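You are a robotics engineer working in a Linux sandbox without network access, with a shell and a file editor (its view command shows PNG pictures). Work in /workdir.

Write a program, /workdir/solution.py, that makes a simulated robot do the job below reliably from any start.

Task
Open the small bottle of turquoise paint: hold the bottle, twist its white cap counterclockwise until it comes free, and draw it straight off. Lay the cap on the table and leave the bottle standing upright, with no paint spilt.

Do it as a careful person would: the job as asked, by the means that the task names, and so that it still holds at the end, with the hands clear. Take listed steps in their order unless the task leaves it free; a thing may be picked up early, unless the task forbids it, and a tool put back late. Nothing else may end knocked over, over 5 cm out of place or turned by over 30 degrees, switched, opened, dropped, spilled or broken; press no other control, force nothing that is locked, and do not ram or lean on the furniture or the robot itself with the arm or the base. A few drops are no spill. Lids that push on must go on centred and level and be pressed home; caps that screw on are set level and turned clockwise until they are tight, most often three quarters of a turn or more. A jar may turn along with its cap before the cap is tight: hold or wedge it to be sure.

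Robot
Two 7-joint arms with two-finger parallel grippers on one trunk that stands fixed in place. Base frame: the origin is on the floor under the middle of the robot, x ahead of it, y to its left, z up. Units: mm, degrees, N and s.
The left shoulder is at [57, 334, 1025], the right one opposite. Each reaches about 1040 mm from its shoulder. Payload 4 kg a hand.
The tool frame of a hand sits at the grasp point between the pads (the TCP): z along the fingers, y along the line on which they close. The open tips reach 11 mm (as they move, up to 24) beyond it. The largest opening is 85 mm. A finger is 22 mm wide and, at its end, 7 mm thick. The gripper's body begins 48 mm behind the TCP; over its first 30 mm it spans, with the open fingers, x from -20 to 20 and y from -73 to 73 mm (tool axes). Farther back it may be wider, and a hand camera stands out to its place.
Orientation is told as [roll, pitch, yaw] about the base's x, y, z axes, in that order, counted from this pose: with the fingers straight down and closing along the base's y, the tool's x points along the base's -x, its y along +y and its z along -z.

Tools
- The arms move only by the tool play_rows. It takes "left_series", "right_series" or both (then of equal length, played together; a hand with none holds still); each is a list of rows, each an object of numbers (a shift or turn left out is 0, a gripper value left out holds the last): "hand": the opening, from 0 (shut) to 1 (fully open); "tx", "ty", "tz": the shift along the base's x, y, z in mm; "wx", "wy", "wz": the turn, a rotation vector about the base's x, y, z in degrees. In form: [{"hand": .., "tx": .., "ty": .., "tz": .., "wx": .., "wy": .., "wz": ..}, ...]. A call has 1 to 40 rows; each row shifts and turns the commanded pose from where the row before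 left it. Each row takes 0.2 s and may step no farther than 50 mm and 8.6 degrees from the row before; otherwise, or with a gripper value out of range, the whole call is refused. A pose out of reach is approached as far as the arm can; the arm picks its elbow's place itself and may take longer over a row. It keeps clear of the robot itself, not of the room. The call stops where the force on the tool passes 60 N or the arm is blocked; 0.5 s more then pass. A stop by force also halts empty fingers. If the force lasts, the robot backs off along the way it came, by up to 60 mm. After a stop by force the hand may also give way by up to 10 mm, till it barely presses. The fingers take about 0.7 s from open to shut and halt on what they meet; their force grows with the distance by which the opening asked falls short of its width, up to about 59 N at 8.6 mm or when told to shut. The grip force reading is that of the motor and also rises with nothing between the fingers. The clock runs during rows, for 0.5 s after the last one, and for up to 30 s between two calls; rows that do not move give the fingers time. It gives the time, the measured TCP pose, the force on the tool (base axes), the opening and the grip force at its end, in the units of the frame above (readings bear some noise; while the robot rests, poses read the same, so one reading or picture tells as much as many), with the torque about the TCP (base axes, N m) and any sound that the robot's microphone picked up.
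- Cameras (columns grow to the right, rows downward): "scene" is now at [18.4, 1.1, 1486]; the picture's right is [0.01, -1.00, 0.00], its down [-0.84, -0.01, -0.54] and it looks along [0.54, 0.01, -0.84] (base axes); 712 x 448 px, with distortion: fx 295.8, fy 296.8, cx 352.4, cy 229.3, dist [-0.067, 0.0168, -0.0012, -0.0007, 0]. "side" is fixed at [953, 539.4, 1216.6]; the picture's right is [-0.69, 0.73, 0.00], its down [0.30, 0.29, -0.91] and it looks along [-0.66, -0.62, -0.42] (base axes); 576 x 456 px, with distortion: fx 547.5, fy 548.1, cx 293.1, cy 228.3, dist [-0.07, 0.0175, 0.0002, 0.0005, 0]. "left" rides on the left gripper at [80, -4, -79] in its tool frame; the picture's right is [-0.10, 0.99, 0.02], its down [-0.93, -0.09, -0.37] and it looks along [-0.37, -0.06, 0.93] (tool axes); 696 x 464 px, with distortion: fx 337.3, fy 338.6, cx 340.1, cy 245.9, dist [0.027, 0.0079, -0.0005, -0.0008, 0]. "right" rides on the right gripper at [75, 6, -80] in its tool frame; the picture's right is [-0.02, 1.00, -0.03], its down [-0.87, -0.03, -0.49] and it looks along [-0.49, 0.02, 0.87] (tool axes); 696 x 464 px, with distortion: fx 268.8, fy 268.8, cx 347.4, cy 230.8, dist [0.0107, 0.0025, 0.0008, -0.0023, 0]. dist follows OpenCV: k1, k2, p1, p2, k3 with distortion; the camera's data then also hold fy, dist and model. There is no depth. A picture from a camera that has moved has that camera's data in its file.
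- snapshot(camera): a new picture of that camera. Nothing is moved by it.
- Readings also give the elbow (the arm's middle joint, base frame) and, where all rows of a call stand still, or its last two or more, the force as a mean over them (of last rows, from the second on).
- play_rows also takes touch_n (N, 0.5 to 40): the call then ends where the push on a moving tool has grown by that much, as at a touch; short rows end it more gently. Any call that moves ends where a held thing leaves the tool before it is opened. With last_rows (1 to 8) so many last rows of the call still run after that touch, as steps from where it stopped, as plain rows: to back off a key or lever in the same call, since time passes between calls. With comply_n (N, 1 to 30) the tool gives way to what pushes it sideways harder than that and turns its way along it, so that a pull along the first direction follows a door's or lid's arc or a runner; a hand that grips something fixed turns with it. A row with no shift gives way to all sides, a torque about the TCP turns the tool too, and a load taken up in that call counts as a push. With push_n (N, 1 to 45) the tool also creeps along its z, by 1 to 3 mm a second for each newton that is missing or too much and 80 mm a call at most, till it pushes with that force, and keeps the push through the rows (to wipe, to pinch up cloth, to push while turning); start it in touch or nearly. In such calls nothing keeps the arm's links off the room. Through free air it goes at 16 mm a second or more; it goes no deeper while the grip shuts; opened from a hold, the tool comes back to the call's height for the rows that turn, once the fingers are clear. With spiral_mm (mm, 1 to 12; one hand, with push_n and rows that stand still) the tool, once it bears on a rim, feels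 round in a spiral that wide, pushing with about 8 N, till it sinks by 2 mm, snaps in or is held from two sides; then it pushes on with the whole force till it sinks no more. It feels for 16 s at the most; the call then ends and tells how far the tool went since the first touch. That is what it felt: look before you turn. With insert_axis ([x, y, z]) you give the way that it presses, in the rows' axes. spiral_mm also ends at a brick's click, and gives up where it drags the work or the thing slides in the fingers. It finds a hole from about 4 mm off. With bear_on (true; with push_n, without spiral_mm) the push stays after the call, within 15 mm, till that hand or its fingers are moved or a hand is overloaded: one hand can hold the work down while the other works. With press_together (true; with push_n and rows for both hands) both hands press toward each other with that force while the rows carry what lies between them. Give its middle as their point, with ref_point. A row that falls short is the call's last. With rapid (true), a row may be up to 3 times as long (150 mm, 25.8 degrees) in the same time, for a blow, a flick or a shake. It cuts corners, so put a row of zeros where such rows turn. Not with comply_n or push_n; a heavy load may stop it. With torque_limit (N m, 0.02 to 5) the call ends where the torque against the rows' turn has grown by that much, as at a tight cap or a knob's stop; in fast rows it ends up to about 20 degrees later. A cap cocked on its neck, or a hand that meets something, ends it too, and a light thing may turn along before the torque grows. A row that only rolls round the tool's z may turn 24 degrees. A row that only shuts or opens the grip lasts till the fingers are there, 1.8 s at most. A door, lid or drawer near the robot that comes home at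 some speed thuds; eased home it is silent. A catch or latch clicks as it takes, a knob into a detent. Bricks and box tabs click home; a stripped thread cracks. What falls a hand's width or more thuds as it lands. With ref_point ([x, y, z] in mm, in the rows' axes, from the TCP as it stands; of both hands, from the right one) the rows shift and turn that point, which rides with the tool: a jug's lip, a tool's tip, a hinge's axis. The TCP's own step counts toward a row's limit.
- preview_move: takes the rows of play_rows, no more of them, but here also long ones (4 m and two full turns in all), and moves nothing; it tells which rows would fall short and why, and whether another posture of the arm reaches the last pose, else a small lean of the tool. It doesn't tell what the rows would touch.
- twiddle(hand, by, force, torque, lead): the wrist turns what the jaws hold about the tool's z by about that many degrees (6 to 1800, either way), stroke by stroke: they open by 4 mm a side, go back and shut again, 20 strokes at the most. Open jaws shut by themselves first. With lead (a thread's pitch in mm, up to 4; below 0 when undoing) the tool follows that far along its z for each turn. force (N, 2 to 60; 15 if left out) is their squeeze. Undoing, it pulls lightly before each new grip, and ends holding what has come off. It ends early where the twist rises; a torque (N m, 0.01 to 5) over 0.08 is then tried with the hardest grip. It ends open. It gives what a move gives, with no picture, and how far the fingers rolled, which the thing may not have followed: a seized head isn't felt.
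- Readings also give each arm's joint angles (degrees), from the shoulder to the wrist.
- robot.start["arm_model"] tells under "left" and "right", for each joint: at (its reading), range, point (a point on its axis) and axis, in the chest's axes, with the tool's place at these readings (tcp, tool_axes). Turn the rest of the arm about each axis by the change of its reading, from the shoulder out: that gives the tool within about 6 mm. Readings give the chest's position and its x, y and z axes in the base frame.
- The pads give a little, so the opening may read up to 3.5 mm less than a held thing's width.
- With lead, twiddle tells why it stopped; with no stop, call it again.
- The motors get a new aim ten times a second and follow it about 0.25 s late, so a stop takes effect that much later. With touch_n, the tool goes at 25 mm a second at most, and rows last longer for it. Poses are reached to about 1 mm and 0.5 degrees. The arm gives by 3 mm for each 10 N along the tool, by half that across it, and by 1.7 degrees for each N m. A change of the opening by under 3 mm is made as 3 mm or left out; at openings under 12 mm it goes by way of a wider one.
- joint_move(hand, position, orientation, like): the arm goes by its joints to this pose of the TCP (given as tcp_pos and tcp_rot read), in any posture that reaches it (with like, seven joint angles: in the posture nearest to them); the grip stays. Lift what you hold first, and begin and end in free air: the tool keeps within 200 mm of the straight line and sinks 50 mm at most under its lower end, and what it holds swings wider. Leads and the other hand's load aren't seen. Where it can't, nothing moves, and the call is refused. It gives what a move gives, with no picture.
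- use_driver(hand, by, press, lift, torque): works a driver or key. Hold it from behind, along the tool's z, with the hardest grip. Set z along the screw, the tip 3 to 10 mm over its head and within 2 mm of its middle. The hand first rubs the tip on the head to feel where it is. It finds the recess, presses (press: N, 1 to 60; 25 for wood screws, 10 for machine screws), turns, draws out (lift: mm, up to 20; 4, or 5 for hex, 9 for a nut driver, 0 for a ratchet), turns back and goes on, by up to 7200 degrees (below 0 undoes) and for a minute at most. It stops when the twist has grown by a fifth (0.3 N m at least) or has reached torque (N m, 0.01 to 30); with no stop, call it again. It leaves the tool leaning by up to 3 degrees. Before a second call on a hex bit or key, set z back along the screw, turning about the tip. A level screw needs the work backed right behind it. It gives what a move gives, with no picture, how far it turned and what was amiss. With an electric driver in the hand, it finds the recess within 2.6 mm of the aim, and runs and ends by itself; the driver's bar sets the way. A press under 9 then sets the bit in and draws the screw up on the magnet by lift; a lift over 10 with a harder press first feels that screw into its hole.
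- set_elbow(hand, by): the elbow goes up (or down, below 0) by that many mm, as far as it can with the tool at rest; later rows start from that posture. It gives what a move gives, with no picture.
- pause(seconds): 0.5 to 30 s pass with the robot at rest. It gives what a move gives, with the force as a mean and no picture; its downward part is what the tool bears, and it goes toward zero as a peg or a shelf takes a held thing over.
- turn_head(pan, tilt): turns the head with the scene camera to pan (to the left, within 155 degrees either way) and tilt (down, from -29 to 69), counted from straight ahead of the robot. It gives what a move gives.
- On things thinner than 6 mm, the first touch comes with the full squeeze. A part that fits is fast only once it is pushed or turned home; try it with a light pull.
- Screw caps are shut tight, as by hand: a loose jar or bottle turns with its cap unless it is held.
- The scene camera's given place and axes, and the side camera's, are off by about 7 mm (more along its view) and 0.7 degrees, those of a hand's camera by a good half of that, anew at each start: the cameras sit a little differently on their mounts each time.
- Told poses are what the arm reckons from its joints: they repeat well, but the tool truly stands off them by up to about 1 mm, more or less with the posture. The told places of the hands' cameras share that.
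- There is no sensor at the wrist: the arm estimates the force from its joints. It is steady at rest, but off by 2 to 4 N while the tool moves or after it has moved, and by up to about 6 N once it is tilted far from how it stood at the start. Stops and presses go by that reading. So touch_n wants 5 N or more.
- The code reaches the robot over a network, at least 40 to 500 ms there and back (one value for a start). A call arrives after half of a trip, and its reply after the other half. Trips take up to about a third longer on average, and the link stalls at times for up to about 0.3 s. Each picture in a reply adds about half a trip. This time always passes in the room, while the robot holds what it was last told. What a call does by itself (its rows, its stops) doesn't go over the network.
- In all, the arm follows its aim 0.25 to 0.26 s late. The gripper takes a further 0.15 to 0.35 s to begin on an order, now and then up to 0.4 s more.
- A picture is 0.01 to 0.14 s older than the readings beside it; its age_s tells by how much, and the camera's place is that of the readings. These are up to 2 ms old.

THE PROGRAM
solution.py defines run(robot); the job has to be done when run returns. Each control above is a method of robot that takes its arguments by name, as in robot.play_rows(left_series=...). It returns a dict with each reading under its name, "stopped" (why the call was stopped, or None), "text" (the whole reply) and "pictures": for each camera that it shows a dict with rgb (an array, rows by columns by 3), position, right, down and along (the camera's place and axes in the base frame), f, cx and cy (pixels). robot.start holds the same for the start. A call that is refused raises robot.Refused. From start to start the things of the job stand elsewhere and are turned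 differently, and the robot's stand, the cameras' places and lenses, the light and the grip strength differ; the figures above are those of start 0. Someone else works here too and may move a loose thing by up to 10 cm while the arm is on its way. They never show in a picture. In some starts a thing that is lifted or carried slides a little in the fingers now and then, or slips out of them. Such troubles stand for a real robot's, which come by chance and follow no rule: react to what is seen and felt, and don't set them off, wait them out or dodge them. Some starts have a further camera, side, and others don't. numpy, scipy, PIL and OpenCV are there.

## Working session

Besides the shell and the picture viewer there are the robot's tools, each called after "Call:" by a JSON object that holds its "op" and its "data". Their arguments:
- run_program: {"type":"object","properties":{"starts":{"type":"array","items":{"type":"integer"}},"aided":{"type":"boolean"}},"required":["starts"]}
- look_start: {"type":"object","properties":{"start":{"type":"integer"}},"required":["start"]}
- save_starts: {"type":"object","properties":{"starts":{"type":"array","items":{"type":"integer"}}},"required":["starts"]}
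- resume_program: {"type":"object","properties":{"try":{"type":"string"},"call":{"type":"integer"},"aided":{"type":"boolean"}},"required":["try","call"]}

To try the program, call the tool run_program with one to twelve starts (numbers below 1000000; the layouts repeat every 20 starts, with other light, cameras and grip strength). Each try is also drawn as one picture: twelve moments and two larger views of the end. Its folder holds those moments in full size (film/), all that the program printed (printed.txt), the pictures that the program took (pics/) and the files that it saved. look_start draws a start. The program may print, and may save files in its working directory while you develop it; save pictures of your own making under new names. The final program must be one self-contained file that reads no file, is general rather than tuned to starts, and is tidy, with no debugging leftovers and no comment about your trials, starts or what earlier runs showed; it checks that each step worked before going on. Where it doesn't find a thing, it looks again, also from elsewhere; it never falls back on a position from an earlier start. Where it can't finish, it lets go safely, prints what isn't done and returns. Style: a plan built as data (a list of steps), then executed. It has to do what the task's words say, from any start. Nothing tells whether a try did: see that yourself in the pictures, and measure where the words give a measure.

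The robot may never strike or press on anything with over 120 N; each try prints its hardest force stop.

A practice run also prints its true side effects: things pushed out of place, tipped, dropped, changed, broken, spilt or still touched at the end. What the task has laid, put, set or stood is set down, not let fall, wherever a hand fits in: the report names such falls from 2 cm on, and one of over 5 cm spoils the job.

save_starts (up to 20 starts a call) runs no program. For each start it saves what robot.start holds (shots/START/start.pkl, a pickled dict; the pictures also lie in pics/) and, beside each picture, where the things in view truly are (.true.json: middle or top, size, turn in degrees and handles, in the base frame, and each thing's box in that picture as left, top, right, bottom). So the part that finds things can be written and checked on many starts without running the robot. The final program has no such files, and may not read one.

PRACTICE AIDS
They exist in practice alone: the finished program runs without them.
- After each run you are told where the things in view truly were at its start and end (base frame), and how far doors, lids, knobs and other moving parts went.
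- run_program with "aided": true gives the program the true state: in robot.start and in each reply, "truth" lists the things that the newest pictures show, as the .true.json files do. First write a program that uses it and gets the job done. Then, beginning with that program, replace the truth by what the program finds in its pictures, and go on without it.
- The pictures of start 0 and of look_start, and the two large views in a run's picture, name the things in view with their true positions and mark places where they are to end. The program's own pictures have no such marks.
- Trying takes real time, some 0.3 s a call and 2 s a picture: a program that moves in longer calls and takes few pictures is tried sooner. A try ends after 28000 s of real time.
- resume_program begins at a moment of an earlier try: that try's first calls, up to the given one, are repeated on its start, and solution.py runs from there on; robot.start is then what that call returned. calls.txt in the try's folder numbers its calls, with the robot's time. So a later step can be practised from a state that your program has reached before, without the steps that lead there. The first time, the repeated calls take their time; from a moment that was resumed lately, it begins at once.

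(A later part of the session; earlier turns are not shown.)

Call:
{"op": "run_program", "data": {"starts": [0,1,2,3,4,5,6,7,8,9], "aided": true}}

```text
start 0: the program ran to its end; ended at 108 s after 48 calls; force stops 0; side effects: none; picture: runs/003_start0/film.png
truly, at the start (base frame, mm): turquoise paint bottle middle [668.0, 99.0, 812.0], turned 176.0 degrees; turquoise paint bottle cap middle [668.0, 99.0, 856.0], turned 176.0 degrees; cream rosette middle [873.0, -37.0, 767.0], turned -107.0 degrees
truly, at the end (base frame, mm): turquoise paint bottle middle [668.0, 99.0, 812.0], turned 177.0 degrees; turquoise paint bottle cap middle [687.0, 203.0, 772.0], turned 71.0 degrees; cream rosette middle [873.0, -37.0, 767.0], turned -107.0 degrees; white mixing cup middle [900.0, 367.0, 781.0], turned -91.0 degrees; black timer case middle [985.0, 219.0, 810.0], turned -126.0 degrees; small blue brush middle [1006.0, 91.0, 768.0], turned 127.0 degrees; turntable plate middle [905.0, 535.0, 807.0], turned to 0.0 degrees (shut 0.0, open 360.0); turntable stand middle [905.0, 535.0, 782.0], turned -59.0 degrees; gold paint bottle cap middle [1054.0, 427.0, 857.0], turned -100.0 degrees; gold paint bottle middle [1054.0, 427.0, 813.0], turned -100.0 degrees
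truly, parts that move: turntable plate turns from 0 (shut) to 360 (open) degrees: 0 at the start, 0 to 0 on the way, 0 at the end
] 
go err[ 0.3  0.1 11.6] left 54.9 [668.3, 99.1, 887.6] F [2.1, -0.3, 1.8] gap 0.0 48.5 [ 24  55   9  48  -8  78 -23] stopped in row 18 (left hand): the force on the tool changed by as much as was asked; the 
top 100.0
go err[-0.9  0.  -0.5] left 55.9 [667.1, 99.0, 893.5] F [1.0, -1.5, -0.2] gap 0.0 34.2 [ 24  54   9  48  -8  78 -23] 
go err[-0.8  0.  -0.3] left 57.4 [667.2, 99.0, 893.7] F [1.0, -1.6, -0.1] gap 45.6 0.1 [ 24  54   9  48  -8  78 -23] 
go err[-0.1  0.3 -1. ] left 58.9 [667.9, 99.3, 873.0] F [2.1, -2.0, 0.1] gap 45.6 0.1 [ 24  56   9  50  -8  76 -23] 
twiddle -330.0 3 left 85.5 [667.0, 98.7, 882.7] F [1.6, -1.0, -0.1] gap 30.4 58.1 [  34   57   36   50  -30   80 -162] it has come off its thread and is still held
h right 85.5 [666.1, 96.3, 812.9] F [1.4, 2.7, 4.1] gap 32.3 28.0 [  6  73 -28  99  31 -55  18] it has come off its thread and is still held
   snap twiddled [([668.0, 99.0, 813.0], 177.0, 0), ([667.0, 98.0, 866.0], 147.0, 0)]
go err[0.  0.1 0.2] left 88.2 [667.0, 98.8, 897.9] F [2.1, -1.0, -1.9] gap 30.4 58.7 [  33   56   36   49  -30   82 -163] 
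   snap drawn [([668.0, 99.0, 813.0], 177.0, 0), ([667.0, 98.0, 881.0], 147.0, 0)]
   snap drawn [([668.0, 99.0, 813.0], 177.0, 0), ([667.0, 98.0, 881.0], 147.0, 0)]
go err[ 0.7 -0.1  0.8] left 91.7 [687.7, 203.6, 898.5] F [1.1, -1.4, 0.8] gap 30.4 58.5 [ 19  53  21  52 -17  78 -83] 
   snap over [([668.0, 99.0, 813.0], 177.0, 0), ([687.0, 203.0, 881.0], 71.0, 0)]
   snap open [([668.0, 99.0, 813.0], 177.0, 0), ([687.0, 203.0, 881.0], 71.0, 0)]
go err[-0.5  0.6  0. ] left 94.7 [686.5, 204.3, 805.7] F [1.2, -2.4, -0.1] gap 30.4 58.6 [ 19  58  20  58 -18  66 -81] 
go err[0.2 0.3 7.9] left 99.9 [687.2, 204.0, 788.6] F [2.2, -2.4, 0.8] gap 30.4 59.0 [ 19  60  19  59 -19  64 -81] stopped in row 22 (left hand): the force on the tool changed by as much as was asked; the 
go err[-0.1  0.  -0.1] left 101.3 [687.1, 204.0, 788.5] F [2.4, -2.3, 0.2] gap 50.5 0.0 [ 19  60  19  59 -19  64 -81] 
go err[-0.5  0.7 -0.1] left 103.0 [686.7, 204.7, 918.5] F [2.5, -1.6, -0.6] gap 50.2 0.0 [ 19  52  21  50 -16  81 -83] 
   snap laid [([668.0, 99.0, 813.0], 177.0, 0), ([687.0, 203.0, 772.0], 71.0, 0)]
go err[-0.  -0.3  1.1] right 104.9 [666.1, 96.4, 813.1] F [1.3, 3.2, 4.1] gap 85.1 0.0 [  6  73 -28  99  31 -55  18] 
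go err[-0.8 -0.8  1.4] right 107.2 [608.7, 25.9, 813.4] F [2.3, 2.6, 4.0] gap 85.1 0.2 [ -1  72 -26 114  35 -65  22] 
   snap end [([668.0, 99.0, 812.0], 177.0, 0), ([687.0, 203.0, 772.0], 71.0, 0)]

start 1: the program ran to its end; ended at 125 s after 57 calls; force stops 0; side effects: none; picture: runs/003_start1/film.png
truly, at the start (base frame, mm): turquoise paint bottle middle [801.0, 246.0, 803.0], turned 122.0 degrees; turquoise paint bottle cap middle [801.0, 246.0, 847.0], turned 122.0 degrees
truly, at the end (base frame, mm): turquoise paint bottle middle [715.0, 257.0, 803.0], turned 121.0 degrees; turquoise paint bottle cap middle [735.0, 362.0, 762.0], turned 26.0 degrees; small blue brush middle [897.0, 154.0, 759.0], turned 102.0 degrees; black timer case middle [953.0, 294.0, 802.0], turned -126.0 degrees; cream rosette middle [854.0, 24.0, 758.0], turned -37.0 degrees; white mixing cup middle [970.0, 506.0, 771.0], turned -84.0 degrees; upturned cap of gold paint middle [1025.0, 394.0, 764.0], turned -94.0 degrees; gold paint bottle cap middle [1046.0, 456.0, 847.0], turned -68.0 degrees; turntable plate middle [897.0, 642.0, 797.0], turned to -0.0 degrees (shut 0.0, open 360.0); gold paint bottle middle [1046.0, 456.0, 803.0], turned -68.0 degrees; turntable stand middle [897.0, 642.0, 772.0], turned -141.0 degrees; winged plaque middle [1114.0, 242.0, 763.0], turned -90.0 degrees; rinse jar middle [1080.0, 587.0, 800.0], turned -121.0 degrees; empty uncapped paint bottle middle [1132.0, 496.0, 803.0], turned -109.0 degrees; square-cornered wood block middle [1035.0, -22.0, 761.0], turned 1.0 degrees
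truly, parts that move: turntable plate turns from 0 (shut) to 360 (open) degrees: -0 at the start, -0 to -0 on the way, -0 at the end
err[-0.5  0.3 10.4] left 70.3 [714.5, 257.3, 877.4] F [1.2, 0.1, 1.2] gap 0.0 66.0 [ 9 57  7 46 -6 78  0] stopped in row 20 (left hand): the force on the tool changed by as much as was asked; the 
top 98.79999999999995
go err[-0.2  0.2 -0.9] left 71.3 [714.8, 257.2, 884.1] F [0.6, 0.7, 0.4] gap 0.0 43.1 [ 9 56  7 45 -6 79  0] 
go err[ 0.3  0.1 -0.4] left 72.8 [715.3, 257.1, 884.6] F [0.9, 1.1, 0.7] gap 45.1 0.1 [ 9 56  7 45 -6 79  0] 
go err[-0.1 -0.5 -0.2] left 74.6 [714.9, 256.5, 863.6] F [0.8, 0.3, 0.7] gap 45.1 0.1 [ 9 57  7 47 -6 76  0] 
twiddle -350.0 3 left 101.5 [714.7, 257.1, 872.5] F [1.0, 0.7, -1.8] gap 30.3 75.7 [  19   59   36   48  -31   80 -159] it has come off its thread and is still held
h right 101.5 [711.9, 255.2, 804.1] F [-1.7, -1.6, -0.3] gap 33.7 44.2 [ 41  75  -2  73  -1 -46   2] it has come off its thread and is still held
   snap twiddled [([715.0, 257.0, 804.0], 122.0, 0), ([714.0, 257.0, 856.0], 112.0, 0)]
go err[0.2 0.1 0.4] left 104.3 [714.9, 257.2, 887.9] F [0.5, 0.2, -1.7] gap 30.3 75.7 [  18   58   36   46  -31   82 -159] 
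   snap drawn [([715.0, 257.0, 804.0], 122.0, 0), ([714.0, 257.0, 871.0], 112.0, 0)]
   snap drawn [([715.0, 257.0, 804.0], 122.0, 0), ([714.0, 257.0, 871.0], 112.0, 0)]
go err[ 0.  -0.1 -0.2] left 108.0 [734.7, 362.0, 887.3] F [0.6, -0.9, -1.3] gap 30.3 75.8 [  3  60  20  38 -18  84 -70] 
   snap over [([715.0, 257.0, 804.0], 122.0, 0), ([735.0, 362.0, 871.0], 26.0, 1)]
   snap open [([715.0, 257.0, 804.0], 122.0, 0), ([735.0, 362.0, 871.0], 26.0, 1)]
go err[-0.1 -0.6  0.5] left 111.2 [734.6, 361.5, 796.0] F [0.6, 0.4, 1.0] gap 30.3 75.7 [  4  64  20  46 -18  72 -69] 
go err[ 0.1 -0.1  8.6] left 116.4 [734.8, 362.0, 779.1] F [2.1, 0.4, 1.8] gap 30.3 75.3 [  4  66  19  46 -18  70 -69] stopped in row 22 (left hand): the force on the tool changed by as much as was asked; the 
go err[0.1 0.  0. ] left 118.0 [734.9, 362.0, 779.1] F [2.2, 0.3, 1.4] gap 50.0 0.0 [  4  66  19  46 -18  70 -69] 
go err[-0.2 -0.3 -0.3] left 119.7 [734.6, 361.7, 908.8] F [1.1, 0.8, -0.5] gap 50.0 0.1 [  3  59  20  35 -17  87 -71] 
   snap laid [([715.0, 257.0, 804.0], 121.0, 0), ([735.0, 362.0, 762.0], 26.0, 0)]
go err[-1.1  0.   0.9] right 121.9 [712.0, 255.3, 804.4] F [-1.6, -1.3, -0.3] gap 85.1 0.0 [ 41  75  -2  73  -1 -46   2] 
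go err[-1.5 -0.7 -0.5] right 125.0 [644.2, 195.0, 803.0] F [-3.3, -0.6, -1.4] gap 85.1 0.1 [ 41  70  -2  94  -1 -62   2] 
   snap end [([715.0, 257.0, 803.0], 121.0, 0), ([735.0, 362.0, 762.0], 26.0, 0)]

start 2: the program ran to its end; ended at 85 s after 48 calls; force stops 0; side effects: none; picture: runs/003_start2/film.png
truly, at the start (base frame, mm): turquoise paint bottle middle [587.0, -18.0, 805.0], turned 47.0 degrees; turquoise paint bottle cap middle [587.0, -18.0, 849.0], turned 47.0 degrees
truly, at the end (base frame, mm): turquoise paint bottle middle [587.0, -18.0, 805.0], turned 47.0 degrees; turquoise paint bottle cap middle [593.0, -66.0, 764.0], turned 34.0 degrees; cream rosette middle [900.0, -119.0, 760.0], turned -49.0 degrees; small blue brush middle [953.0, 15.0, 761.0], turned 49.0 degrees; black timer case middle [941.0, 182.0, 799.0], turned -127.0 degrees; glue gun cord middle [902.0, -364.0, 765.0]
2.3, 0.6, 1.6] gap 0.0 19.9 [  43   51   29   62  -23   72 -118] stopped in row 18 (right hand): the force on the tool changed by as much as was asked; the
top 99.0
go err[ 0.  -0.4 -0.1] right 52.4 [587.0, -18.4, 886.9] F [-1.9, -0.6, -0.2] gap 0.0 23.3 [  43   50   29   62  -23   73 -118] 
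go err[-0.1 -0.4 -0.3] right 53.9 [586.9, -18.4, 886.7] F [-1.8, -0.7, -0.2] gap 44.9 0.0 [  43   50   29   62  -23   73 -118] 
go err[-0.4 -0.1 -0.2] right 55.5 [586.6, -18.1, 865.8] F [0.2, -1.4, 0.3] gap 44.9 0.1 [  43   52   28   64  -23   70 -118] 
twiddle -310.0 2 right 67.8 [587.0, -18.8, 874.7] F [-0.4, 0.6, -1.2] gap 30.4 30.2 [ 13  56 -42  61  35  74 158] it has come off its thread and is still held
h left 67.8 [585.2, -15.4, 804.7] F [0.9, 1.4, -0.8] gap 32.7 17.0 [-10  76 -33 115  44 -58  29] it has come off its thread and is still held
   snap twiddled [([587.0, -18.0, 805.0], 47.0, 0), ([587.0, -19.0, 857.0], -3.0, 0)]
go err[0.2 0.7 0.5] right 70.3 [587.2, -18.1, 890.2] F [-0.3, -1.0, -1.5] gap 30.4 29.1 [ 13  55 -43  60  35  76 158] 
   snap drawn [([587.0, -18.0, 805.0], 47.0, 0), ([587.0, -18.0, 873.0], -3.0, 0)]
   snap drawn [([587.0, -18.0, 805.0], 47.0, 0), ([587.0, -18.0, 872.0], -3.0, 0)]
go err[-10.7  56.3  -0.7] right 73.1 [596.3, -67.5, 889.0] F [-0.9, -1.5, -1.0] gap 30.4 29.5 [   2   84 -112   64   94  112  176] 
   snap over [([587.0, -18.0, 805.0], 47.0, 0), ([596.0, -68.0, 871.0], 30.0, 0)]
   snap open [([587.0, -18.0, 805.0], 47.0, 0), ([596.0, -67.0, 871.0], 30.0, 0)]
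go err[-11.2  56.2  -0.6] right 75.7 [595.8, -67.6, 797.1] F [-0.3, -0.8, 0.9] gap 30.4 30.0 [ -2  87 -98  69  89  98 174] 
go err[-10.6  56.3  22.8] right 77.8 [596.4, -67.5, 795.5] F [-0.5, -0.8, 1.9] gap 30.4 29.9 [ -2  87 -97  69  89  98 174] stopped in row 7 (right hand): the force on the tool changed by as much as was asked (hand
go err[ 0.3 -1.2 -0.5] right 79.1 [596.7, -68.7, 795.0] F [1.4, -4.7, -0.8] gap 50.2 0.1 [ -2  87 -97  69  89  98 174] 
go err[ -2.2  -0.4 -17.8] right 81.0 [594.2, -67.9, 907.7] F [-0.9, -1.1, -0.5] gap 50.5 0.0 [   4   85 -119   63   99  118  176] 
   snap laid [([587.0, -18.0, 805.0], 47.0, 0), ([593.0, -66.0, 764.0], 34.0, 0)]
go err[-0.2 -0.2 -0.2] left 82.9 [585.1, -15.7, 804.8] F [1.2, 0.5, -1.0] gap 84.8 0.1 [-10  76 -33 115  44 -58  28] 
go err[0.1 1.  0. ] left 85.1 [535.5, 60.4, 805.0] F [1.7, -0.3, -0.3] gap 84.8 0.0 [-20  76 -28 126  53 -63  32] 
   snap end [([587.0, -18.0, 805.0], 47.0, 0), ([593.0, -66.0, 764.0], 34.0, 0)]

start 3: the program ran to its end; ended at 99 s after 48 calls; force stops 0; side effects: none; picture: runs/003_start3/film.png
truly, at the start (base frame, mm): turquoise paint bottle middle [681.0, 81.0, 810.0], turned 53.0 degrees; turquoise paint bottle cap middle [681.0, 81.0, 854.0], turned 53.0 degrees
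truly, at the end (base frame, mm): turquoise paint bottle middle [681.0, 82.0, 810.0], turned 54.0 degrees; turquoise paint bottle cap middle [700.0, 186.0, 770.0], turned -50.0 degrees; small blue brush middle [922.0, 19.0, 767.0], turned 36.0 degrees; white mixing cup middle [917.0, 381.0, 779.0], turned -133.0 degrees; black timer case middle [1001.0, 202.0, 811.0], turned -129.0 degrees; cream rosette middle [941.0, -52.0, 766.0], turned -97.0 degrees; upturned cap of gold paint middle [993.0, 350.0, 772.0], turned -59.0 degrees; turntable plate middle [953.0, 497.0, 805.0], turned to 0.0 degrees (shut 0.0, open 360.0); turntable stand middle [953.0, 497.0, 780.0], turned -136.0 degrees
truly, parts that move: turntable plate turns from 0 (shut) to 360 (open) degrees: 0 at the start, 0 to 0 on the way, 0 at the end
-11  84 -22] 
go err[ 0.1  0.  11.1] left 49.4 [681.1, 82.0, 885.1] F [-0.4, 1.1, 0.7] gap 0.0 36.0 [ 26  59  12  41 -11  82 -22] stopped in row 18 (left hand): the force on the tool changed by as much as was asked; the 
top 99.5
go err[ 0.  -0.3 -0.3] left 50.2 [681.0, 81.7, 891.7] F [-0.4, 1.9, -0.7] gap 0.0 35.1 [ 26  58  12  40 -11  82 -22] 
go err[ 0.  -0.2 -0.6] left 51.8 [681.0, 81.8, 891.4] F [-0.2, 2.0, -0.7] gap 45.2 0.1 [ 26  58  12  40 -11  82 -22] 
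go err[-0.1  0.  -0.8] left 53.3 [680.9, 82.0, 870.7] F [-0.4, 1.5, 1.1] gap 45.2 0.2 [ 26  59  12  42 -11  80 -22] 
twiddle -320.0 3 left 79.9 [679.9, 82.4, 880.4] F [0.0, 1.2, -1.7] gap 30.0 46.0 [  32   60   33   43  -29   83 -154] it has come off its thread and is still held
h right 79.9 [678.7, 79.5, 811.0] F [0.8, -2.8, 4.3] gap 33.7 34.1 [  4  73 -28  99  31 -54  18] it has come off its thread and is still held
   snap twiddled [([681.0, 82.0, 812.0], 54.0, 0), ([680.0, 81.0, 864.0], 14.0, 0)]
go err[-0.3 -0.2  0. ] left 82.1 [679.6, 82.2, 895.4] F [0.2, 1.7, -2.2] gap 30.0 45.9 [  32   60   33   41  -28   85 -155] 
   snap drawn [([681.0, 82.0, 811.0], 54.0, 0), ([680.0, 81.0, 879.0], 14.0, 0)]
   snap drawn [([681.0, 82.0, 811.0], 54.0, 0), ([680.0, 81.0, 879.0], 14.0, 0)]
go err[-0.5  0.4  0.2] left 84.6 [699.4, 187.8, 895.6] F [-0.1, 0.2, -1.0] gap 30.0 45.8 [ 20  56  21  46 -18  80 -84] 
   snap over [([681.0, 82.0, 811.0], 54.0, 0), ([700.0, 187.0, 879.0], -50.0, 1)]
   snap open [([681.0, 82.0, 812.0], 54.0, 0), ([700.0, 186.0, 879.0], -50.0, 1)]
go err[-0.8  0.  -0.1] left 87.0 [699.1, 187.4, 803.3] F [-0.5, 1.9, -0.9] gap 30.0 45.3 [ 20  61  20  54 -19  68 -83] 
go err[-0.2  0.   8.5] left 92.0 [699.7, 187.4, 786.9] F [-0.5, 1.5, -0.8] gap 30.0 45.7 [ 20  62  20  54 -19  67 -83] stopped in row 22 (left hand): the force on the tool changed by as much as was asked; the 
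go err[0. 0. 0.] left 93.1 [699.7, 187.4, 786.9] F [-0.5, 1.4, -1.1] gap 50.2 0.1 [ 20  62  20  54 -19  67 -83] 
go err[0.1 0.4 0.2] left 94.8 [699.8, 187.8, 917.1] F [0.4, 0.3, -0.7] gap 50.2 0.0 [ 19  55  21  43 -17  84 -85] 
   snap laid [([681.0, 82.0, 811.0], 54.0, 0), ([700.0, 186.0, 770.0], -50.0, 0)]
go err[-0.2  0.8  1.2] right 96.3 [678.8, 79.5, 811.2] F [0.4, -1.6, 3.4] gap 85.1 0.0 [  4  73 -28  99  31 -54  18] 
go err[-0.3  0.5  1.2] right 98.4 [620.0, 11.0, 811.2] F [1.1, -1.3, 2.7] gap 85.1 0.0 [ -2  72 -26 114  35 -65  22] 
   snap end [([681.0, 82.0, 810.0], 54.0, 0), ([700.0, 186.0, 770.0], -50.0, 0)]

start 4: the program ran to its end; ended at 134 s after 57 calls; force stops 0; side effects: none; picture: runs/003_start4/film.png
truly, at the start (base frame, mm): turquoise paint bottle middle [781.0, 88.0, 803.0], turned 23.0 degrees; turquoise paint bottle cap middle [781.0, 88.0, 847.0], turned 23.0 degrees
truly, at the end (base frame, mm): turquoise paint bottle middle [684.0, 121.0, 803.0], turned 24.0 degrees; turquoise paint bottle cap middle [705.0, 226.0, 763.0], turned -72.0 degrees; small blue brush middle [900.0, -8.0, 759.0], turned 114.0 degrees; cream rosette middle [846.0, -125.0, 758.0], turned -65.0 degrees; black timer case middle [994.0, 184.0, 798.0], turned -132.0 degrees; upturned cap of gold paint middle [991.0, 298.0, 765.0], turned -42.0 degrees; white mixing cup middle [992.0, 372.0, 772.0], turned -113.0 degrees; turntable plate middle [979.0, 491.0, 798.0], turned to 0.0 degrees (shut 0.0, open 360.0); turntable stand middle [979.0, 491.0, 772.0], turned -57.0 degrees
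truly, parts that move: turntable plate turns from 0 (shut) to 360 (open) degrees: 0 at the start, 0 to 0 on the way, 0 at the end
eft 74.8 [683.8, 121.2, 878.9] F [-0.9, 0.0, 0.3] gap 0.0 14.3 [ 21  57   6  46  -5  78 -12] stopped in row 18 (left hand): the force on the tool changed by as much as was asked; the 
top 100.29999999999995
go err[-0.5  0.5 -0.1] left 75.9 [683.5, 121.5, 884.9] F [-0.1, -0.2, 0.1] gap 0.0 20.2 [ 21  56   6  46  -5  78 -12] 
go err[-0.6  0.4 -0.4] left 77.8 [683.4, 121.4, 884.6] F [-0.1, -0.1, 0.1] gap 44.5 0.0 [ 21  56   6  46  -5  78 -12] 
go err[-0.6  0.3 -0.6] left 79.6 [683.4, 121.3, 864.7] F [-0.3, 0.0, -0.6] gap 44.5 0.0 [ 21  57   6  47  -5  76 -12] 
twiddle -340.0 3 left 106.5 [684.7, 121.2, 874.8] F [0.2, 1.2, -0.9] gap 30.1 24.6 [  30   59   34   47  -29   80 -160] it has come off its thread and is still held
h right 106.5 [681.2, 119.3, 804.6] F [1.2, -1.0, -2.8] gap 32.6 14.6 [ 19  72 -20  97  11 -62  17] it has come off its thread and is still held
   snap twiddled [([684.0, 121.0, 804.0], 24.0, 0), ([684.0, 121.0, 856.0], 3.0, 0)]
go err[ 0.   0.6 -0.6] left 109.7 [684.7, 121.8, 889.2] F [0.2, 0.2, -0.4] gap 30.1 25.0 [  29   58   34   46  -29   82 -161] 
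   snap drawn [([684.0, 121.0, 804.0], 24.0, 0), ([685.0, 122.0, 871.0], 3.0, 0)]
   snap drawn [([684.0, 121.0, 804.0], 24.0, 0), ([685.0, 122.0, 871.0], 3.0, 0)]
go err[0.1 0.1 0.1] left 114.2 [704.8, 226.3, 889.9] F [0.3, 0.8, 0.0] gap 30.1 24.9 [ 16  56  19  48 -16  79 -81] 
   snap over [([684.0, 121.0, 804.0], 24.0, 0), ([705.0, 226.0, 872.0], -72.0, 1)]
   snap open [([684.0, 121.0, 804.0], 24.0, 0), ([705.0, 226.0, 871.0], -72.0, 1)]
go err[-0.1 -0.1 -0.4] left 118.1 [704.6, 226.1, 797.4] F [-0.7, 0.8, 1.0] gap 30.1 24.6 [ 16  61  18  54 -17  67 -80] 
go err[0.4 0.2 8.1] left 123.9 [705.1, 226.4, 780.9] F [-1.7, 0.4, 0.2] gap 30.1 24.3 [ 16  62  18  55 -18  66 -80] stopped in row 24 (left hand): the force on the tool changed by as much as was asked; the 
go err[0. 0. 0.] left 125.8 [705.1, 226.4, 780.9] F [-1.7, 0.2, -0.4] gap 50.6 0.0 [ 16  62  18  55 -18  66 -80] 
go err[-0.4 -0.1  0.1] left 127.7 [704.7, 226.3, 911.0] F [-0.3, -0.8, -1.1] gap 50.6 0.0 [ 16  55  19  45 -16  82 -82] 
   snap laid [([684.0, 121.0, 804.0], 24.0, 0), ([705.0, 226.0, 763.0], -72.0, 0)]
go err[-0.1  0.   1.3] right 130.5 [681.3, 119.3, 804.7] F [1.2, -1.2, -2.1] gap 85.1 0.0 [ 19  72 -20  97  11 -62  17] 
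go err[-0.4  0.2  1.6] right 133.1 [612.4, 61.2, 805.0] F [0.9, -0.9, -1.5] gap 85.1 0.1 [ 16  71 -20 114  12 -77  19] 
   snap end [([684.0, 121.0, 803.0], 24.0, 0), ([705.0, 226.0, 763.0], -72.0, 0)]

start 5: the program ran to its end; ended at 128 s after 57 calls; force stops 0; side effects: none; picture: runs/003_start5/film.png
truly, at the start (base frame, mm): turquoise paint bottle middle [834.0, 121.0, 804.0], turned -124.0 degrees; turquoise paint bottle cap middle [834.0, 121.0, 848.0], turned -124.0 degrees
truly, at the end (base frame, mm): turquoise paint bottle middle [695.0, 158.0, 804.0], turned -125.0 degrees; turquoise paint bottle cap middle [719.0, 264.0, 764.0], turned 139.0 degrees; small blue brush middle [928.0, 155.0, 760.0], turned 110.0 degrees; black timer case middle [994.0, 277.0, 800.0], turned -126.0 degrees; cream rosette middle [889.0, -41.0, 759.0], turned -74.0 degrees; white mixing cup middle [916.0, 452.0, 773.0], turned -86.0 degrees; turntable plate middle [928.0, 582.0, 799.0], turned to 0.0 degrees (shut 0.0, open 360.0); upturned cap of gold paint middle [1046.0, 432.0, 766.0], turned -55.0 degrees; turntable stand middle [928.0, 582.0, 773.0], turned -30.0 degrees; winged plaque middle [1135.0, 229.0, 764.0], turned -28.0 degrees
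truly, parts that move: turntable plate turns from 0 (shut) to 360 (open) degrees: 0 at the start, 0 to 0 on the way, 0 at the end
 [694.4, 158.6, 878.9] F [0.0, -1.2, 0.9] gap 0.0 29.5 [16 56  4 46 -3 78 -5] stopped in row 20 (left hand): the force on the tool changed by as much as was asked; the 
top 99.29999999999995
go err[-0.1  0.7  0. ] left 73.4 [694.9, 158.7, 886.0] F [-0.8, -0.6, -2.7] gap 0.0 28.7 [16 56  4 45 -3 79 -5] 
go err[-0.2  0.5  0.1] left 75.0 [694.8, 158.5, 886.1] F [-0.8, -0.6, -2.7] gap 44.8 0.0 [16 56  4 45 -3 79 -5] 
go err[ 0.2  0.5 -0.5] left 76.8 [695.2, 158.5, 864.8] F [1.1, 0.3, -0.8] gap 44.8 0.0 [16 57  4 47 -3 76 -5] 
twiddle -350.0 3 left 104.2 [694.1, 158.6, 874.8] F [1.4, -0.2, -1.3] gap 30.5 39.8 [  27   58   34   48  -29   80 -163] it has come off its thread and is still held
h right 104.2 [692.7, 157.2, 804.9] F [-1.3, -0.3, 0.7] gap 32.8 23.3 [ 29  72 -14  91   0 -60  13] it has come off its thread and is still held
   snap twiddled [([695.0, 158.0, 805.0], -124.0, 0), ([694.0, 158.0, 858.0], -134.0, 0)]
go err[-0.4 -0.3  0.1] left 107.0 [693.7, 158.3, 889.9] F [0.7, 0.8, -2.4] gap 30.5 39.8 [  27   58   35   47  -29   82 -164] 
   snap drawn [([695.0, 158.0, 805.0], -124.0, 0), ([694.0, 158.0, 873.0], -134.0, 0)]
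   snap drawn [([695.0, 158.0, 805.0], -124.0, 0), ([694.0, 158.0, 873.0], -134.0, 0)]
go err[ 0.3 -0.6  0.4] left 111.0 [714.4, 263.0, 890.2] F [0.3, -0.7, -0.9] gap 30.5 39.2 [ 12  56  19  46 -16  80 -79] 
   snap over [([695.0, 158.0, 805.0], -125.0, 0), ([715.0, 263.0, 877.0], 142.0, 0)]
   snap open [([695.0, 158.0, 805.0], -125.0, 0), ([715.0, 263.0, 877.0], 142.0, 0)]
go err[ 0.1 -0.7 -0.5] left 114.2 [714.2, 262.9, 797.3] F [0.0, 0.7, -0.2] gap 30.5 39.2 [ 12  61  18  52 -17  68 -78] 
go err[-0.4 -0.2  6.7] left 119.9 [713.7, 263.4, 779.5] F [1.6, -0.4, 0.1] gap 30.5 39.9 [ 12  63  18  53 -17  66 -77] stopped in row 25 (left hand): the force on the tool changed by as much as was asked; the 
go err[ 0.   0.  -0.1] left 121.3 [713.7, 263.4, 779.4] F [1.3, -0.1, -0.3] gap 50.1 0.0 [ 12  63  18  53 -17  66 -77] 
go err[ 0.6  0.6 -0.4] left 123.1 [714.3, 264.0, 909.1] F [1.1, 1.0, -2.1] gap 50.1 0.1 [ 12  56  19  43 -16  83 -79] 
   snap laid [([695.0, 158.0, 805.0], -125.0, 0), ([719.0, 264.0, 764.0], 139.0, 0)]
go err[-0.9 -0.1  1.2] right 125.1 [692.8, 157.3, 805.2] F [-1.3, -0.1, 1.3] gap 84.8 0.1 [ 29  72 -14  91   0 -60  13] 
go err[-0.5 -0.7  1.6] right 127.5 [620.9, 103.1, 805.6] F [-1.6, 0.6, 0.3] gap 84.8 0.0 [ 28  69 -14 109   1 -75  13] 
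   snap end [([695.0, 158.0, 804.0], -125.0, 0), ([719.0, 264.0, 764.0], 139.0, 0)]

start 6: the program ran to its end; ended at 113 s after 48 calls; force stops 0; side effects: none; picture: runs/003_start6/film.png
truly, at the start (base frame, mm): turquoise paint bottle middle [679.0, 170.0, 804.0], turned 3.0 degrees; turquoise paint bottle cap middle [679.0, 170.0, 848.0], turned 3.0 degrees
truly, at the end (base frame, mm): turquoise paint bottle middle [678.0, 170.0, 804.0], turned 6.0 degrees; turquoise paint bottle cap middle [698.0, 274.0, 764.0], turned -103.0 degrees; white mixing cup middle [974.0, 306.0, 773.0], turned -119.0 degrees; small blue brush middle [938.0, -42.0, 761.0], turned 24.0 degrees; black timer case middle [1020.0, 124.0, 805.0], turned -131.0 degrees; turntable plate middle [1030.0, 444.0, 799.0], turned to 0.0 degrees (shut 0.0, open 360.0); upturned cap of gold paint middle [1067.0, 264.0, 766.0], turned -84.0 degrees; turntable stand middle [1030.0, 444.0, 774.0], turned -133.0 degrees; gold paint bottle cap middle [1099.0, 321.0, 849.0], turned -25.0 degrees; cream rosette middle [917.0, -183.0, 760.0], turned -86.0 degrees; gold paint bottle middle [1099.0, 321.0, 805.0], turned -25.0 degrees
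truly, parts that move: turntable plate turns from 0 (shut) to 360 (open) degrees: 0 at the start, 0 to 0 on the way, 0 at the end
6.6 [678.3, 170.1, 879.4] F [0.3, -1.1, 1.2] gap 0.0 15.7 [ 18  53   9  53  -8  74 -17] stopped in row 18 (left hand): the force on the tool changed by as much as was asked; the 
top 99.79999999999995
go err[0.2 0.5 0.2] left 57.6 [679.2, 170.5, 886.2] F [0.1, -1.9, -2.7] gap 0.0 19.4 [ 18  53   9  52  -8  75 -17] 
go err[ 0.1  0.5 -0.3] left 59.4 [679.1, 170.5, 885.7] F [0.0, -1.9, -2.6] gap 44.7 0.0 [ 18  53   9  52  -8  75 -17] 
go err[ 0.   0.7 -0.7] left 61.2 [679.0, 170.7, 865.1] F [-0.2, -1.0, 1.2] gap 44.7 0.1 [ 18  54   9  54  -8  72 -17] 
twiddle -340.0 3 left 88.1 [678.5, 169.5, 874.9] F [-0.1, -3.1, -2.0] gap 30.4 24.6 [  29   56   39   55  -33   78 -164] it has come off its thread and is still held
h right 88.1 [676.6, 167.8, 805.2] F [-0.3, 0.4, -1.5] gap 32.8 14.3 [ 16  74 -24  89  26 -52  14] it has come off its thread and is still held
   snap twiddled [([678.0, 170.0, 805.0], 6.0, 0), ([678.0, 169.0, 858.0], -17.0, 1)]
go err[0.2 0.4 0.8] left 91.0 [678.7, 169.9, 890.7] F [0.4, -1.2, -2.0] gap 30.4 24.2 [  29   56   39   53  -32   80 -164] 
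   snap drawn [([678.0, 170.0, 805.0], 6.0, 0), ([679.0, 170.0, 873.0], -17.0, 1)]
   snap drawn [([678.0, 170.0, 805.0], 6.0, 0), ([679.0, 170.0, 873.0], -17.0, 0)]
go err[-0.7 -0.2  0. ] left 95.1 [697.8, 274.3, 889.9] F [-0.6, -2.5, -0.2] gap 30.4 25.0 [ 13  54  21  52 -18  77 -76] 
   snap over [([678.0, 170.0, 805.0], 6.0, 0), ([698.0, 274.0, 873.0], -103.0, 1)]
   snap open [([678.0, 170.0, 805.0], 6.0, 0), ([698.0, 274.0, 873.0], -103.0, 1)]
go err[-0.4 -0.1  0.1] left 98.5 [698.1, 274.4, 798.0] F [0.2, -1.9, 1.1] gap 30.4 25.0 [ 13  59  20  58 -19  65 -75] 
go err[0.  0.  8.3] left 103.8 [698.5, 274.5, 781.2] F [0.7, -1.3, 1.3] gap 30.4 24.3 [ 13  60  20  59 -19  64 -75] stopped in row 22 (left hand): the force on the tool changed by as much as was asked; the 
go err[ 0.1  0.  -0.1] left 105.4 [698.6, 274.5, 781.1] F [0.9, -1.3, 0.9] gap 50.4 0.0 [ 13  60  20  59 -19  64 -75] 
go err[-0.5 -0.2 -0.3] left 107.3 [698.0, 274.3, 910.9] F [-0.2, -0.6, 0.9] gap 50.4 0.0 [ 13  53  21  50 -17  80 -77] 
   snap laid [([678.0, 170.0, 805.0], 6.0, 0), ([698.0, 274.0, 764.0], -103.0, 0)]
go err[-0.4  0.2  1.5] right 109.6 [676.7, 167.9, 805.5] F [-0.5, 0.6, -0.1] gap 84.8 0.1 [ 16  74 -24  89  26 -52  14] 
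go err[-0.4 -0.2  1.6] right 112.0 [620.7, 97.0, 805.6] F [-1.2, -0.7, -0.9] gap 84.8 0.1 [ 11  72 -23 106  28 -64  18] 
   snap end [([678.0, 170.0, 804.0], 6.0, 0), ([698.0, 274.0, 764.0], -103.0, 0)]

start 7: the program ran to its end; ended at 104 s after 48 calls; force stops 0; side effects: none; picture: runs/003_start7/film.png
truly, at the start (base frame, mm): turquoise paint bottle middle [677.0, 86.0, 803.0], turned 97.0 degrees; turquoise paint bottle cap middle [677.0, 86.0, 847.0], turned 97.0 degrees
truly, at the end (base frame, mm): turquoise paint bottle middle [677.0, 87.0, 803.0], turned 96.0 degrees; turquoise paint bottle cap middle [697.0, 190.0, 762.0], turned -8.0 degrees; cream rosette middle [886.0, -65.0, 758.0], turned -122.0 degrees; black timer case middle [962.0, 248.0, 801.0], turned -128.0 degrees; small blue brush middle [947.0, 47.0, 759.0], turned 18.0 degrees; white mixing cup middle [938.0, 381.0, 771.0], turned -132.0 degrees; square-cornered wood block middle [1033.0, -70.0, 761.0], turned -1.0 degrees; glue gun cord middle [895.0, -309.0, 763.0]; winged plaque middle [1107.0, 188.0, 763.0], turned -30.0 degrees; gold paint bottle cap middle [1032.0, 484.0, 847.0], turned -41.0 degrees
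0.1 10.9] left 53.4 [677.3, 85.9, 877.9] F [-2.3, -0.3, 1.6] gap 0.0 39.4 [ 25  58   9  44  -8  79 -23] stopped in row 19 (left hand): the force on the tool changed by as much as was asked; the 
top 99.29999999999995
go err[ 0.1  0.1 -0.5] left 54.2 [677.1, 86.1, 884.5] F [-2.0, -1.2, -0.1] gap 0.0 37.2 [ 25  57   9  44  -8  80 -23] 
go err[ 0.1  0.2 -0.6] left 55.6 [677.1, 86.2, 884.4] F [-2.1, -1.3, 0.2] gap 44.8 0.0 [ 25  57   9  44  -8  80 -23] 
go err[-0.3  0.2 -0.5] left 57.3 [676.7, 86.2, 863.8] F [-1.3, -1.7, 0.3] gap 44.8 0.2 [ 25  58   9  46  -8  77 -23] 
twiddle -330.0 3 left 83.7 [676.6, 85.7, 872.6] F [-1.5, 0.7, -0.4] gap 30.3 49.0 [  33   60   34   45  -29   81 -164] it has come off its thread and is still held
h right 83.7 [675.1, 83.3, 803.9] F [-1.5, 3.1, 1.9] gap 32.6 30.5 [  5  74 -28  98  31 -55  18] it has come off its thread and is still held
   snap twiddled [([677.0, 86.0, 804.0], 97.0, 0), ([677.0, 86.0, 856.0], 67.0, 0)]
go err[-0.1  0.3  0.1] left 86.2 [676.5, 86.0, 887.7] F [-1.4, -0.3, -1.0] gap 30.3 49.0 [  32   59   34   44  -29   83 -164] 
   snap drawn [([677.0, 86.0, 804.0], 97.0, 0), ([677.0, 86.0, 871.0], 67.0, 0)]
   snap drawn [([677.0, 86.0, 804.0], 97.0, 0), ([677.0, 86.0, 871.0], 67.0, 0)]
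go err[ 0.1 -0.1  0. ] left 89.3 [696.7, 190.6, 887.6] F [-1.8, -1.6, 0.0] gap 30.3 48.8 [ 20  55  20  49 -17  78 -84] 
   snap over [([677.0, 86.0, 804.0], 97.0, 0), ([697.0, 190.0, 871.0], -8.0, 1)]
   snap open [([677.0, 86.0, 804.0], 97.0, 0), ([697.0, 190.0, 871.0], -8.0, 1)]
go err[-0.5 -0.1 -0.5] left 92.0 [696.1, 190.6, 795.1] F [-1.7, -0.5, -0.4] gap 30.3 49.1 [ 20  61  19  55 -18  67 -83] 
go err[ 0.4 -0.3  8.4] left 97.0 [697.0, 190.4, 779.0] F [-1.0, 0.6, 0.9] gap 30.3 48.0 [ 20  62  19  55 -18  65 -83] stopped in row 22 (left hand): the force on the tool changed by as much as was asked; the 
go err[-0.1  0.  -0.1] left 98.3 [696.9, 190.4, 778.9] F [-0.9, 0.5, 0.1] gap 50.3 0.1 [ 20  62  19  55 -18  65 -83] 
go err[-0.7  0.9 -0.5] left 99.9 [696.3, 191.3, 908.5] F [-1.1, -0.9, -1.2] gap 50.3 0.0 [ 19  54  20  46 -16  81 -85] 
   snap laid [([677.0, 86.0, 804.0], 97.0, 0), ([697.0, 190.0, 762.0], -8.0, 0)]
go err[ 0.  -0.3  1. ] right 101.9 [675.1, 83.4, 804.0] F [-1.6, 2.9, 1.7] gap 84.7 0.0 [  5  74 -28  98  31 -55  18] 
go err[-1.  -0.2  1.6] right 104.2 [616.0, 14.8, 804.6] F [-1.2, 1.8, 0.5] gap 84.7 0.0 [ -1  73 -25 114  35 -66  22] 
   snap end [([677.0, 87.0, 803.0], 96.0, 0), ([697.0, 190.0, 762.0], -8.0, 0)]

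start 8: the program ran to its end; ended at 117 s after 57 calls; force stops 0; side effects: none; picture: runs/003_start8/film.png
truly, at the start (base frame, mm): turquoise paint bottle middle [759.0, 162.0, 813.0], turned 141.0 degrees; turquoise paint bottle cap middle [759.0, 162.0, 857.0], turned 141.0 degrees
truly, at the end (base frame, mm): turquoise paint bottle middle [700.0, 177.0, 813.0], turned 143.0 degrees; turquoise paint bottle cap middle [720.0, 281.0, 772.0], turned 43.0 degrees; black timer case middle [958.0, 257.0, 810.0], turned -125.0 degrees; small blue brush middle [890.0, 39.0, 769.0], turned 45.0 degrees; white mixing cup middle [919.0, 475.0, 782.0], turned -111.0 degrees; cream rosette middle [944.0, 7.0, 768.0], turned -106.0 degrees; turntable plate middle [906.0, 621.0, 808.0], turned to 0.0 degrees (shut 0.0, open 360.0); turntable stand middle [906.0, 621.0, 782.0], turned -104.0 degrees; winged plaque middle [1112.0, 207.0, 773.0], turned -32.0 degrees; rinse jar middle [1046.0, 549.0, 810.0], turned -74.0 degrees; gold paint bottle cap middle [1112.0, 482.0, 857.0], turned -98.0 degrees; square-cornered wood block middle [1046.0, -58.0, 771.0], turned 2.0 degrees
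truly, parts that move: turntable plate turns from 0 (shut) to 360 (open) degrees: 0 at the start, 0 to 0 on the way, 0 at the end
.1 [16 56  9 44 -7 81 -9] 
go err[-0.8 -0.5 11.6] left 64.4 [700.2, 175.5, 888.6] F [1.9, 1.3, 0.7] gap 0.0 54.4 [16 56  9 45 -7 79 -9] stopped in row 20 (left hand): the force on the tool changed by as much as was asked; the 
top 100.0
go err[0.2 0.7 0. ] left 65.3 [701.2, 176.7, 895.0] F [0.9, 1.9, -0.2] gap 0.0 51.4 [16 56  9 44 -7 80 -9] 
go err[ 0.   0.6 -0.3] left 67.0 [701.0, 176.6, 894.7] F [0.9, 1.9, -0.3] gap 45.1 0.0 [16 56  9 44 -7 80 -9] 
go err[-0.1 -0.2 -0.7] left 68.5 [700.9, 175.8, 874.3] F [0.8, 2.1, 0.6] gap 45.1 0.0 [16 57  9 46 -7 78 -9] 
twiddle -340.0 3 left 95.3 [700.3, 176.4, 883.1] F [-0.4, 0.8, 1.4] gap 30.4 63.9 [  25   59   35   46  -30   82 -159] it has come off its thread and is still held
h right 95.3 [697.9, 174.8, 814.4] F [1.8, 4.1, -0.6] gap 33.6 60.7 [ 24  72 -18  88  12 -54  12] it has come off its thread and is still held
   snap twiddled [([700.0, 177.0, 814.0], 142.0, 0), ([701.0, 176.0, 866.0], 121.0, 0)]
go err[0.4 0.3 1.1] left 97.9 [700.7, 176.7, 899.2] F [2.4, 1.2, -0.9] gap 30.4 63.6 [  25   58   36   45  -30   84 -159] 
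   snap drawn [([700.0, 177.0, 814.0], 142.0, 0), ([701.0, 176.0, 882.0], 121.0, 0)]
   snap drawn [([700.0, 177.0, 814.0], 142.0, 0), ([701.0, 176.0, 882.0], 121.0, 0)]
go err[ 0.  -0.3  0.4] left 101.4 [720.3, 281.1, 898.5] F [1.5, 0.1, 1.8] gap 30.4 63.9 [ 11  57  21  43 -17  82 -77] 
   snap over [([700.0, 177.0, 814.0], 142.0, 0), ([720.0, 281.0, 881.0], 43.0, 0)]
   snap open [([700.0, 177.0, 814.0], 142.0, 0), ([720.0, 281.0, 881.0], 43.0, 0)]
go err[-0.5  0.   0.1] left 104.5 [719.8, 281.4, 806.2] F [0.4, 0.2, 0.5] gap 30.4 63.8 [ 11  62  20  50 -18  70 -76] 
go err[0.  0.3 8.8] left 109.5 [720.3, 281.7, 789.9] F [0.4, 1.9, 0.8] gap 30.4 63.7 [ 11  63  19  51 -18  69 -76] stopped in row 22 (left hand): the force on the tool changed by as much as was asked; the 
go err[0. 0. 0.] left 110.8 [720.3, 281.7, 789.9] F [0.6, 2.1, 0.4] gap 50.4 0.0 [ 11  63  19  51 -18  69 -76] 
go err[-0.1 -0.5  0. ] left 112.5 [720.2, 281.2, 919.9] F [0.8, 1.1, -0.5] gap 50.4 0.1 [ 10  56  20  40 -17  86 -78] 
   snap laid [([700.0, 177.0, 814.0], 142.0, 0), ([720.0, 281.0, 772.0], 43.0, 0)]
go err[-0.5  0.6  1. ] right 114.6 [697.9, 174.9, 814.5] F [2.0, 3.9, -0.2] gap 84.8 0.1 [ 24  72 -18  88  12 -54  12] 
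go err[-0.5  0.2  1.6] right 116.8 [633.2, 112.0, 815.1] F [1.0, 3.7, -1.8] gap 84.8 0.0 [ 21  69 -17 106  14 -68  14] 
   snap end [([700.0, 177.0, 813.0], 143.0, 0), ([720.0, 281.0, 772.0], 43.0, 0)]

start 9: the program crashed; ended at 124 s after 54 calls; force stops 0; side effects: paint turquoise is still touched; picture: runs/003_start9/film.png
truly, at the start (base frame, mm): turquoise paint bottle middle [774.0, -2.0, 805.0], turned 55.0 degrees; turquoise paint bottle cap middle [774.0, -2.0, 849.0], turned 55.0 degrees; cream rosette middle [872.0, -177.0, 760.0], turned -91.0 degrees
truly, at the end (base frame, mm): 
 886.9] F [0.1, -0.6, -0.4] gap 0.0 53.5 [ 32  57  22  46 -18  80 -99] 
go err[-0.6 -0.3 -0.7] right 76.2 [658.4, -56.3, 886.3] F [-0.2, -0.7, 0.7] gap 45.3 0.1 [ 32  57  22  46 -18  80 -99] 
go err[-0.8 -0.7 -1.1] right 78.0 [658.2, -56.7, 865.5] F [-0.4, -0.7, 3.3] gap 45.3 0.2 [ 32  58  21  48 -19  77 -98] 
twiddle -460.0 3 right 107.3 [658.0, -56.2, 875.1] F [0.8, 1.6, -0.8] gap 30.3 66.3 [ 14  60 -33  46  29  80 160] it has come off its thread and is still held
h left 107.3 [656.2, -53.5, 805.3] F [-1.8, 5.0, -1.2] gap 31.5 32.9 [ 10  73 -26 108  13 -70  24] it has come off its thread and is still held
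   snap twiddled [([658.0, -55.0, 806.0], 66.0, 0), ([658.0, -56.0, 859.0], 155.0, 0)]
go err[0.  0.2 0.4] right 110.3 [658.0, -56.0, 890.5] F [0.3, 1.5, -1.5] gap 30.3 66.4 [ 14  60 -34  44  28  82 160] 
   snap drawn [([658.0, -55.0, 806.0], 66.0, 0), ([658.0, -55.0, 874.0], 155.0, 0)]
   snap drawn [([658.0, -55.0, 806.0], 66.0, 0), ([658.0, -55.0, 874.0], 155.0, 0)]
go err[-13.7  69.9   0. ] right 113.8 [664.3, -91.3, 890.1] F [-0.4, -0.4, 1.7] gap 30.3 66.8 [   2   79 -100   46   88  105  175] 
   snap over [([658.0, -55.0, 806.0], 66.0, 0), ([664.0, -91.0, 874.0], -177.0, 1)]
   snap open [([658.0, -55.0, 805.0], 66.0, 0), ([664.0, -91.0, 874.0], -177.0, 1)]
go err[-11.2  68.8  29.2] right 117.3 [666.8, -92.4, 827.3] F [-7.7, -7.2, 42.2] gap 30.3 66.6 [ -1  84 -99  53  90  99 173] 
go err[-11.   69.9  48.5] right 120.3 [667.0, -91.3, 821.6] F [-1.0, -1.1, 3.8] gap 30.3 66.9 [ -1  84 -98  54  89  97 173] stopped in row 11 (right hand): the force on the tool changed by as much as was asked (han
go err[ 1.2 -2.6 -2.6] right 121.7 [668.2, -93.9, 819.0] F [3.1, -2.3, 0.8] gap 50.1 0.0 [ -1  85 -98  54  90  97 173] 
go err[ -0.1  -0.4 -58.5] right 123.2 [666.9, -91.7, 893.1] F [1.2, 0.9, 1.1] gap 50.1 0.0 [   2   82 -110   49   96  108  175] 
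Traceback (most recent call last):
  File "solution.py", line 71, in run
    b.go(tw,hand=50);b.go(tw,d=130*UP);b.snap(tw,'laid')
                                       ~~~~~~^^^^^^^^^^^
  File "solution.py", line 36, in snap
    b=T['turquoise paint bottle'];print('   snap',tag,[(t['centre'],t['yaw'],t['tilt']) for t in T.values()])
      ~^^^^^^^^^^^^^^^^^^^^^^^^^^
KeyError: 'turquoise paint bottle'
```

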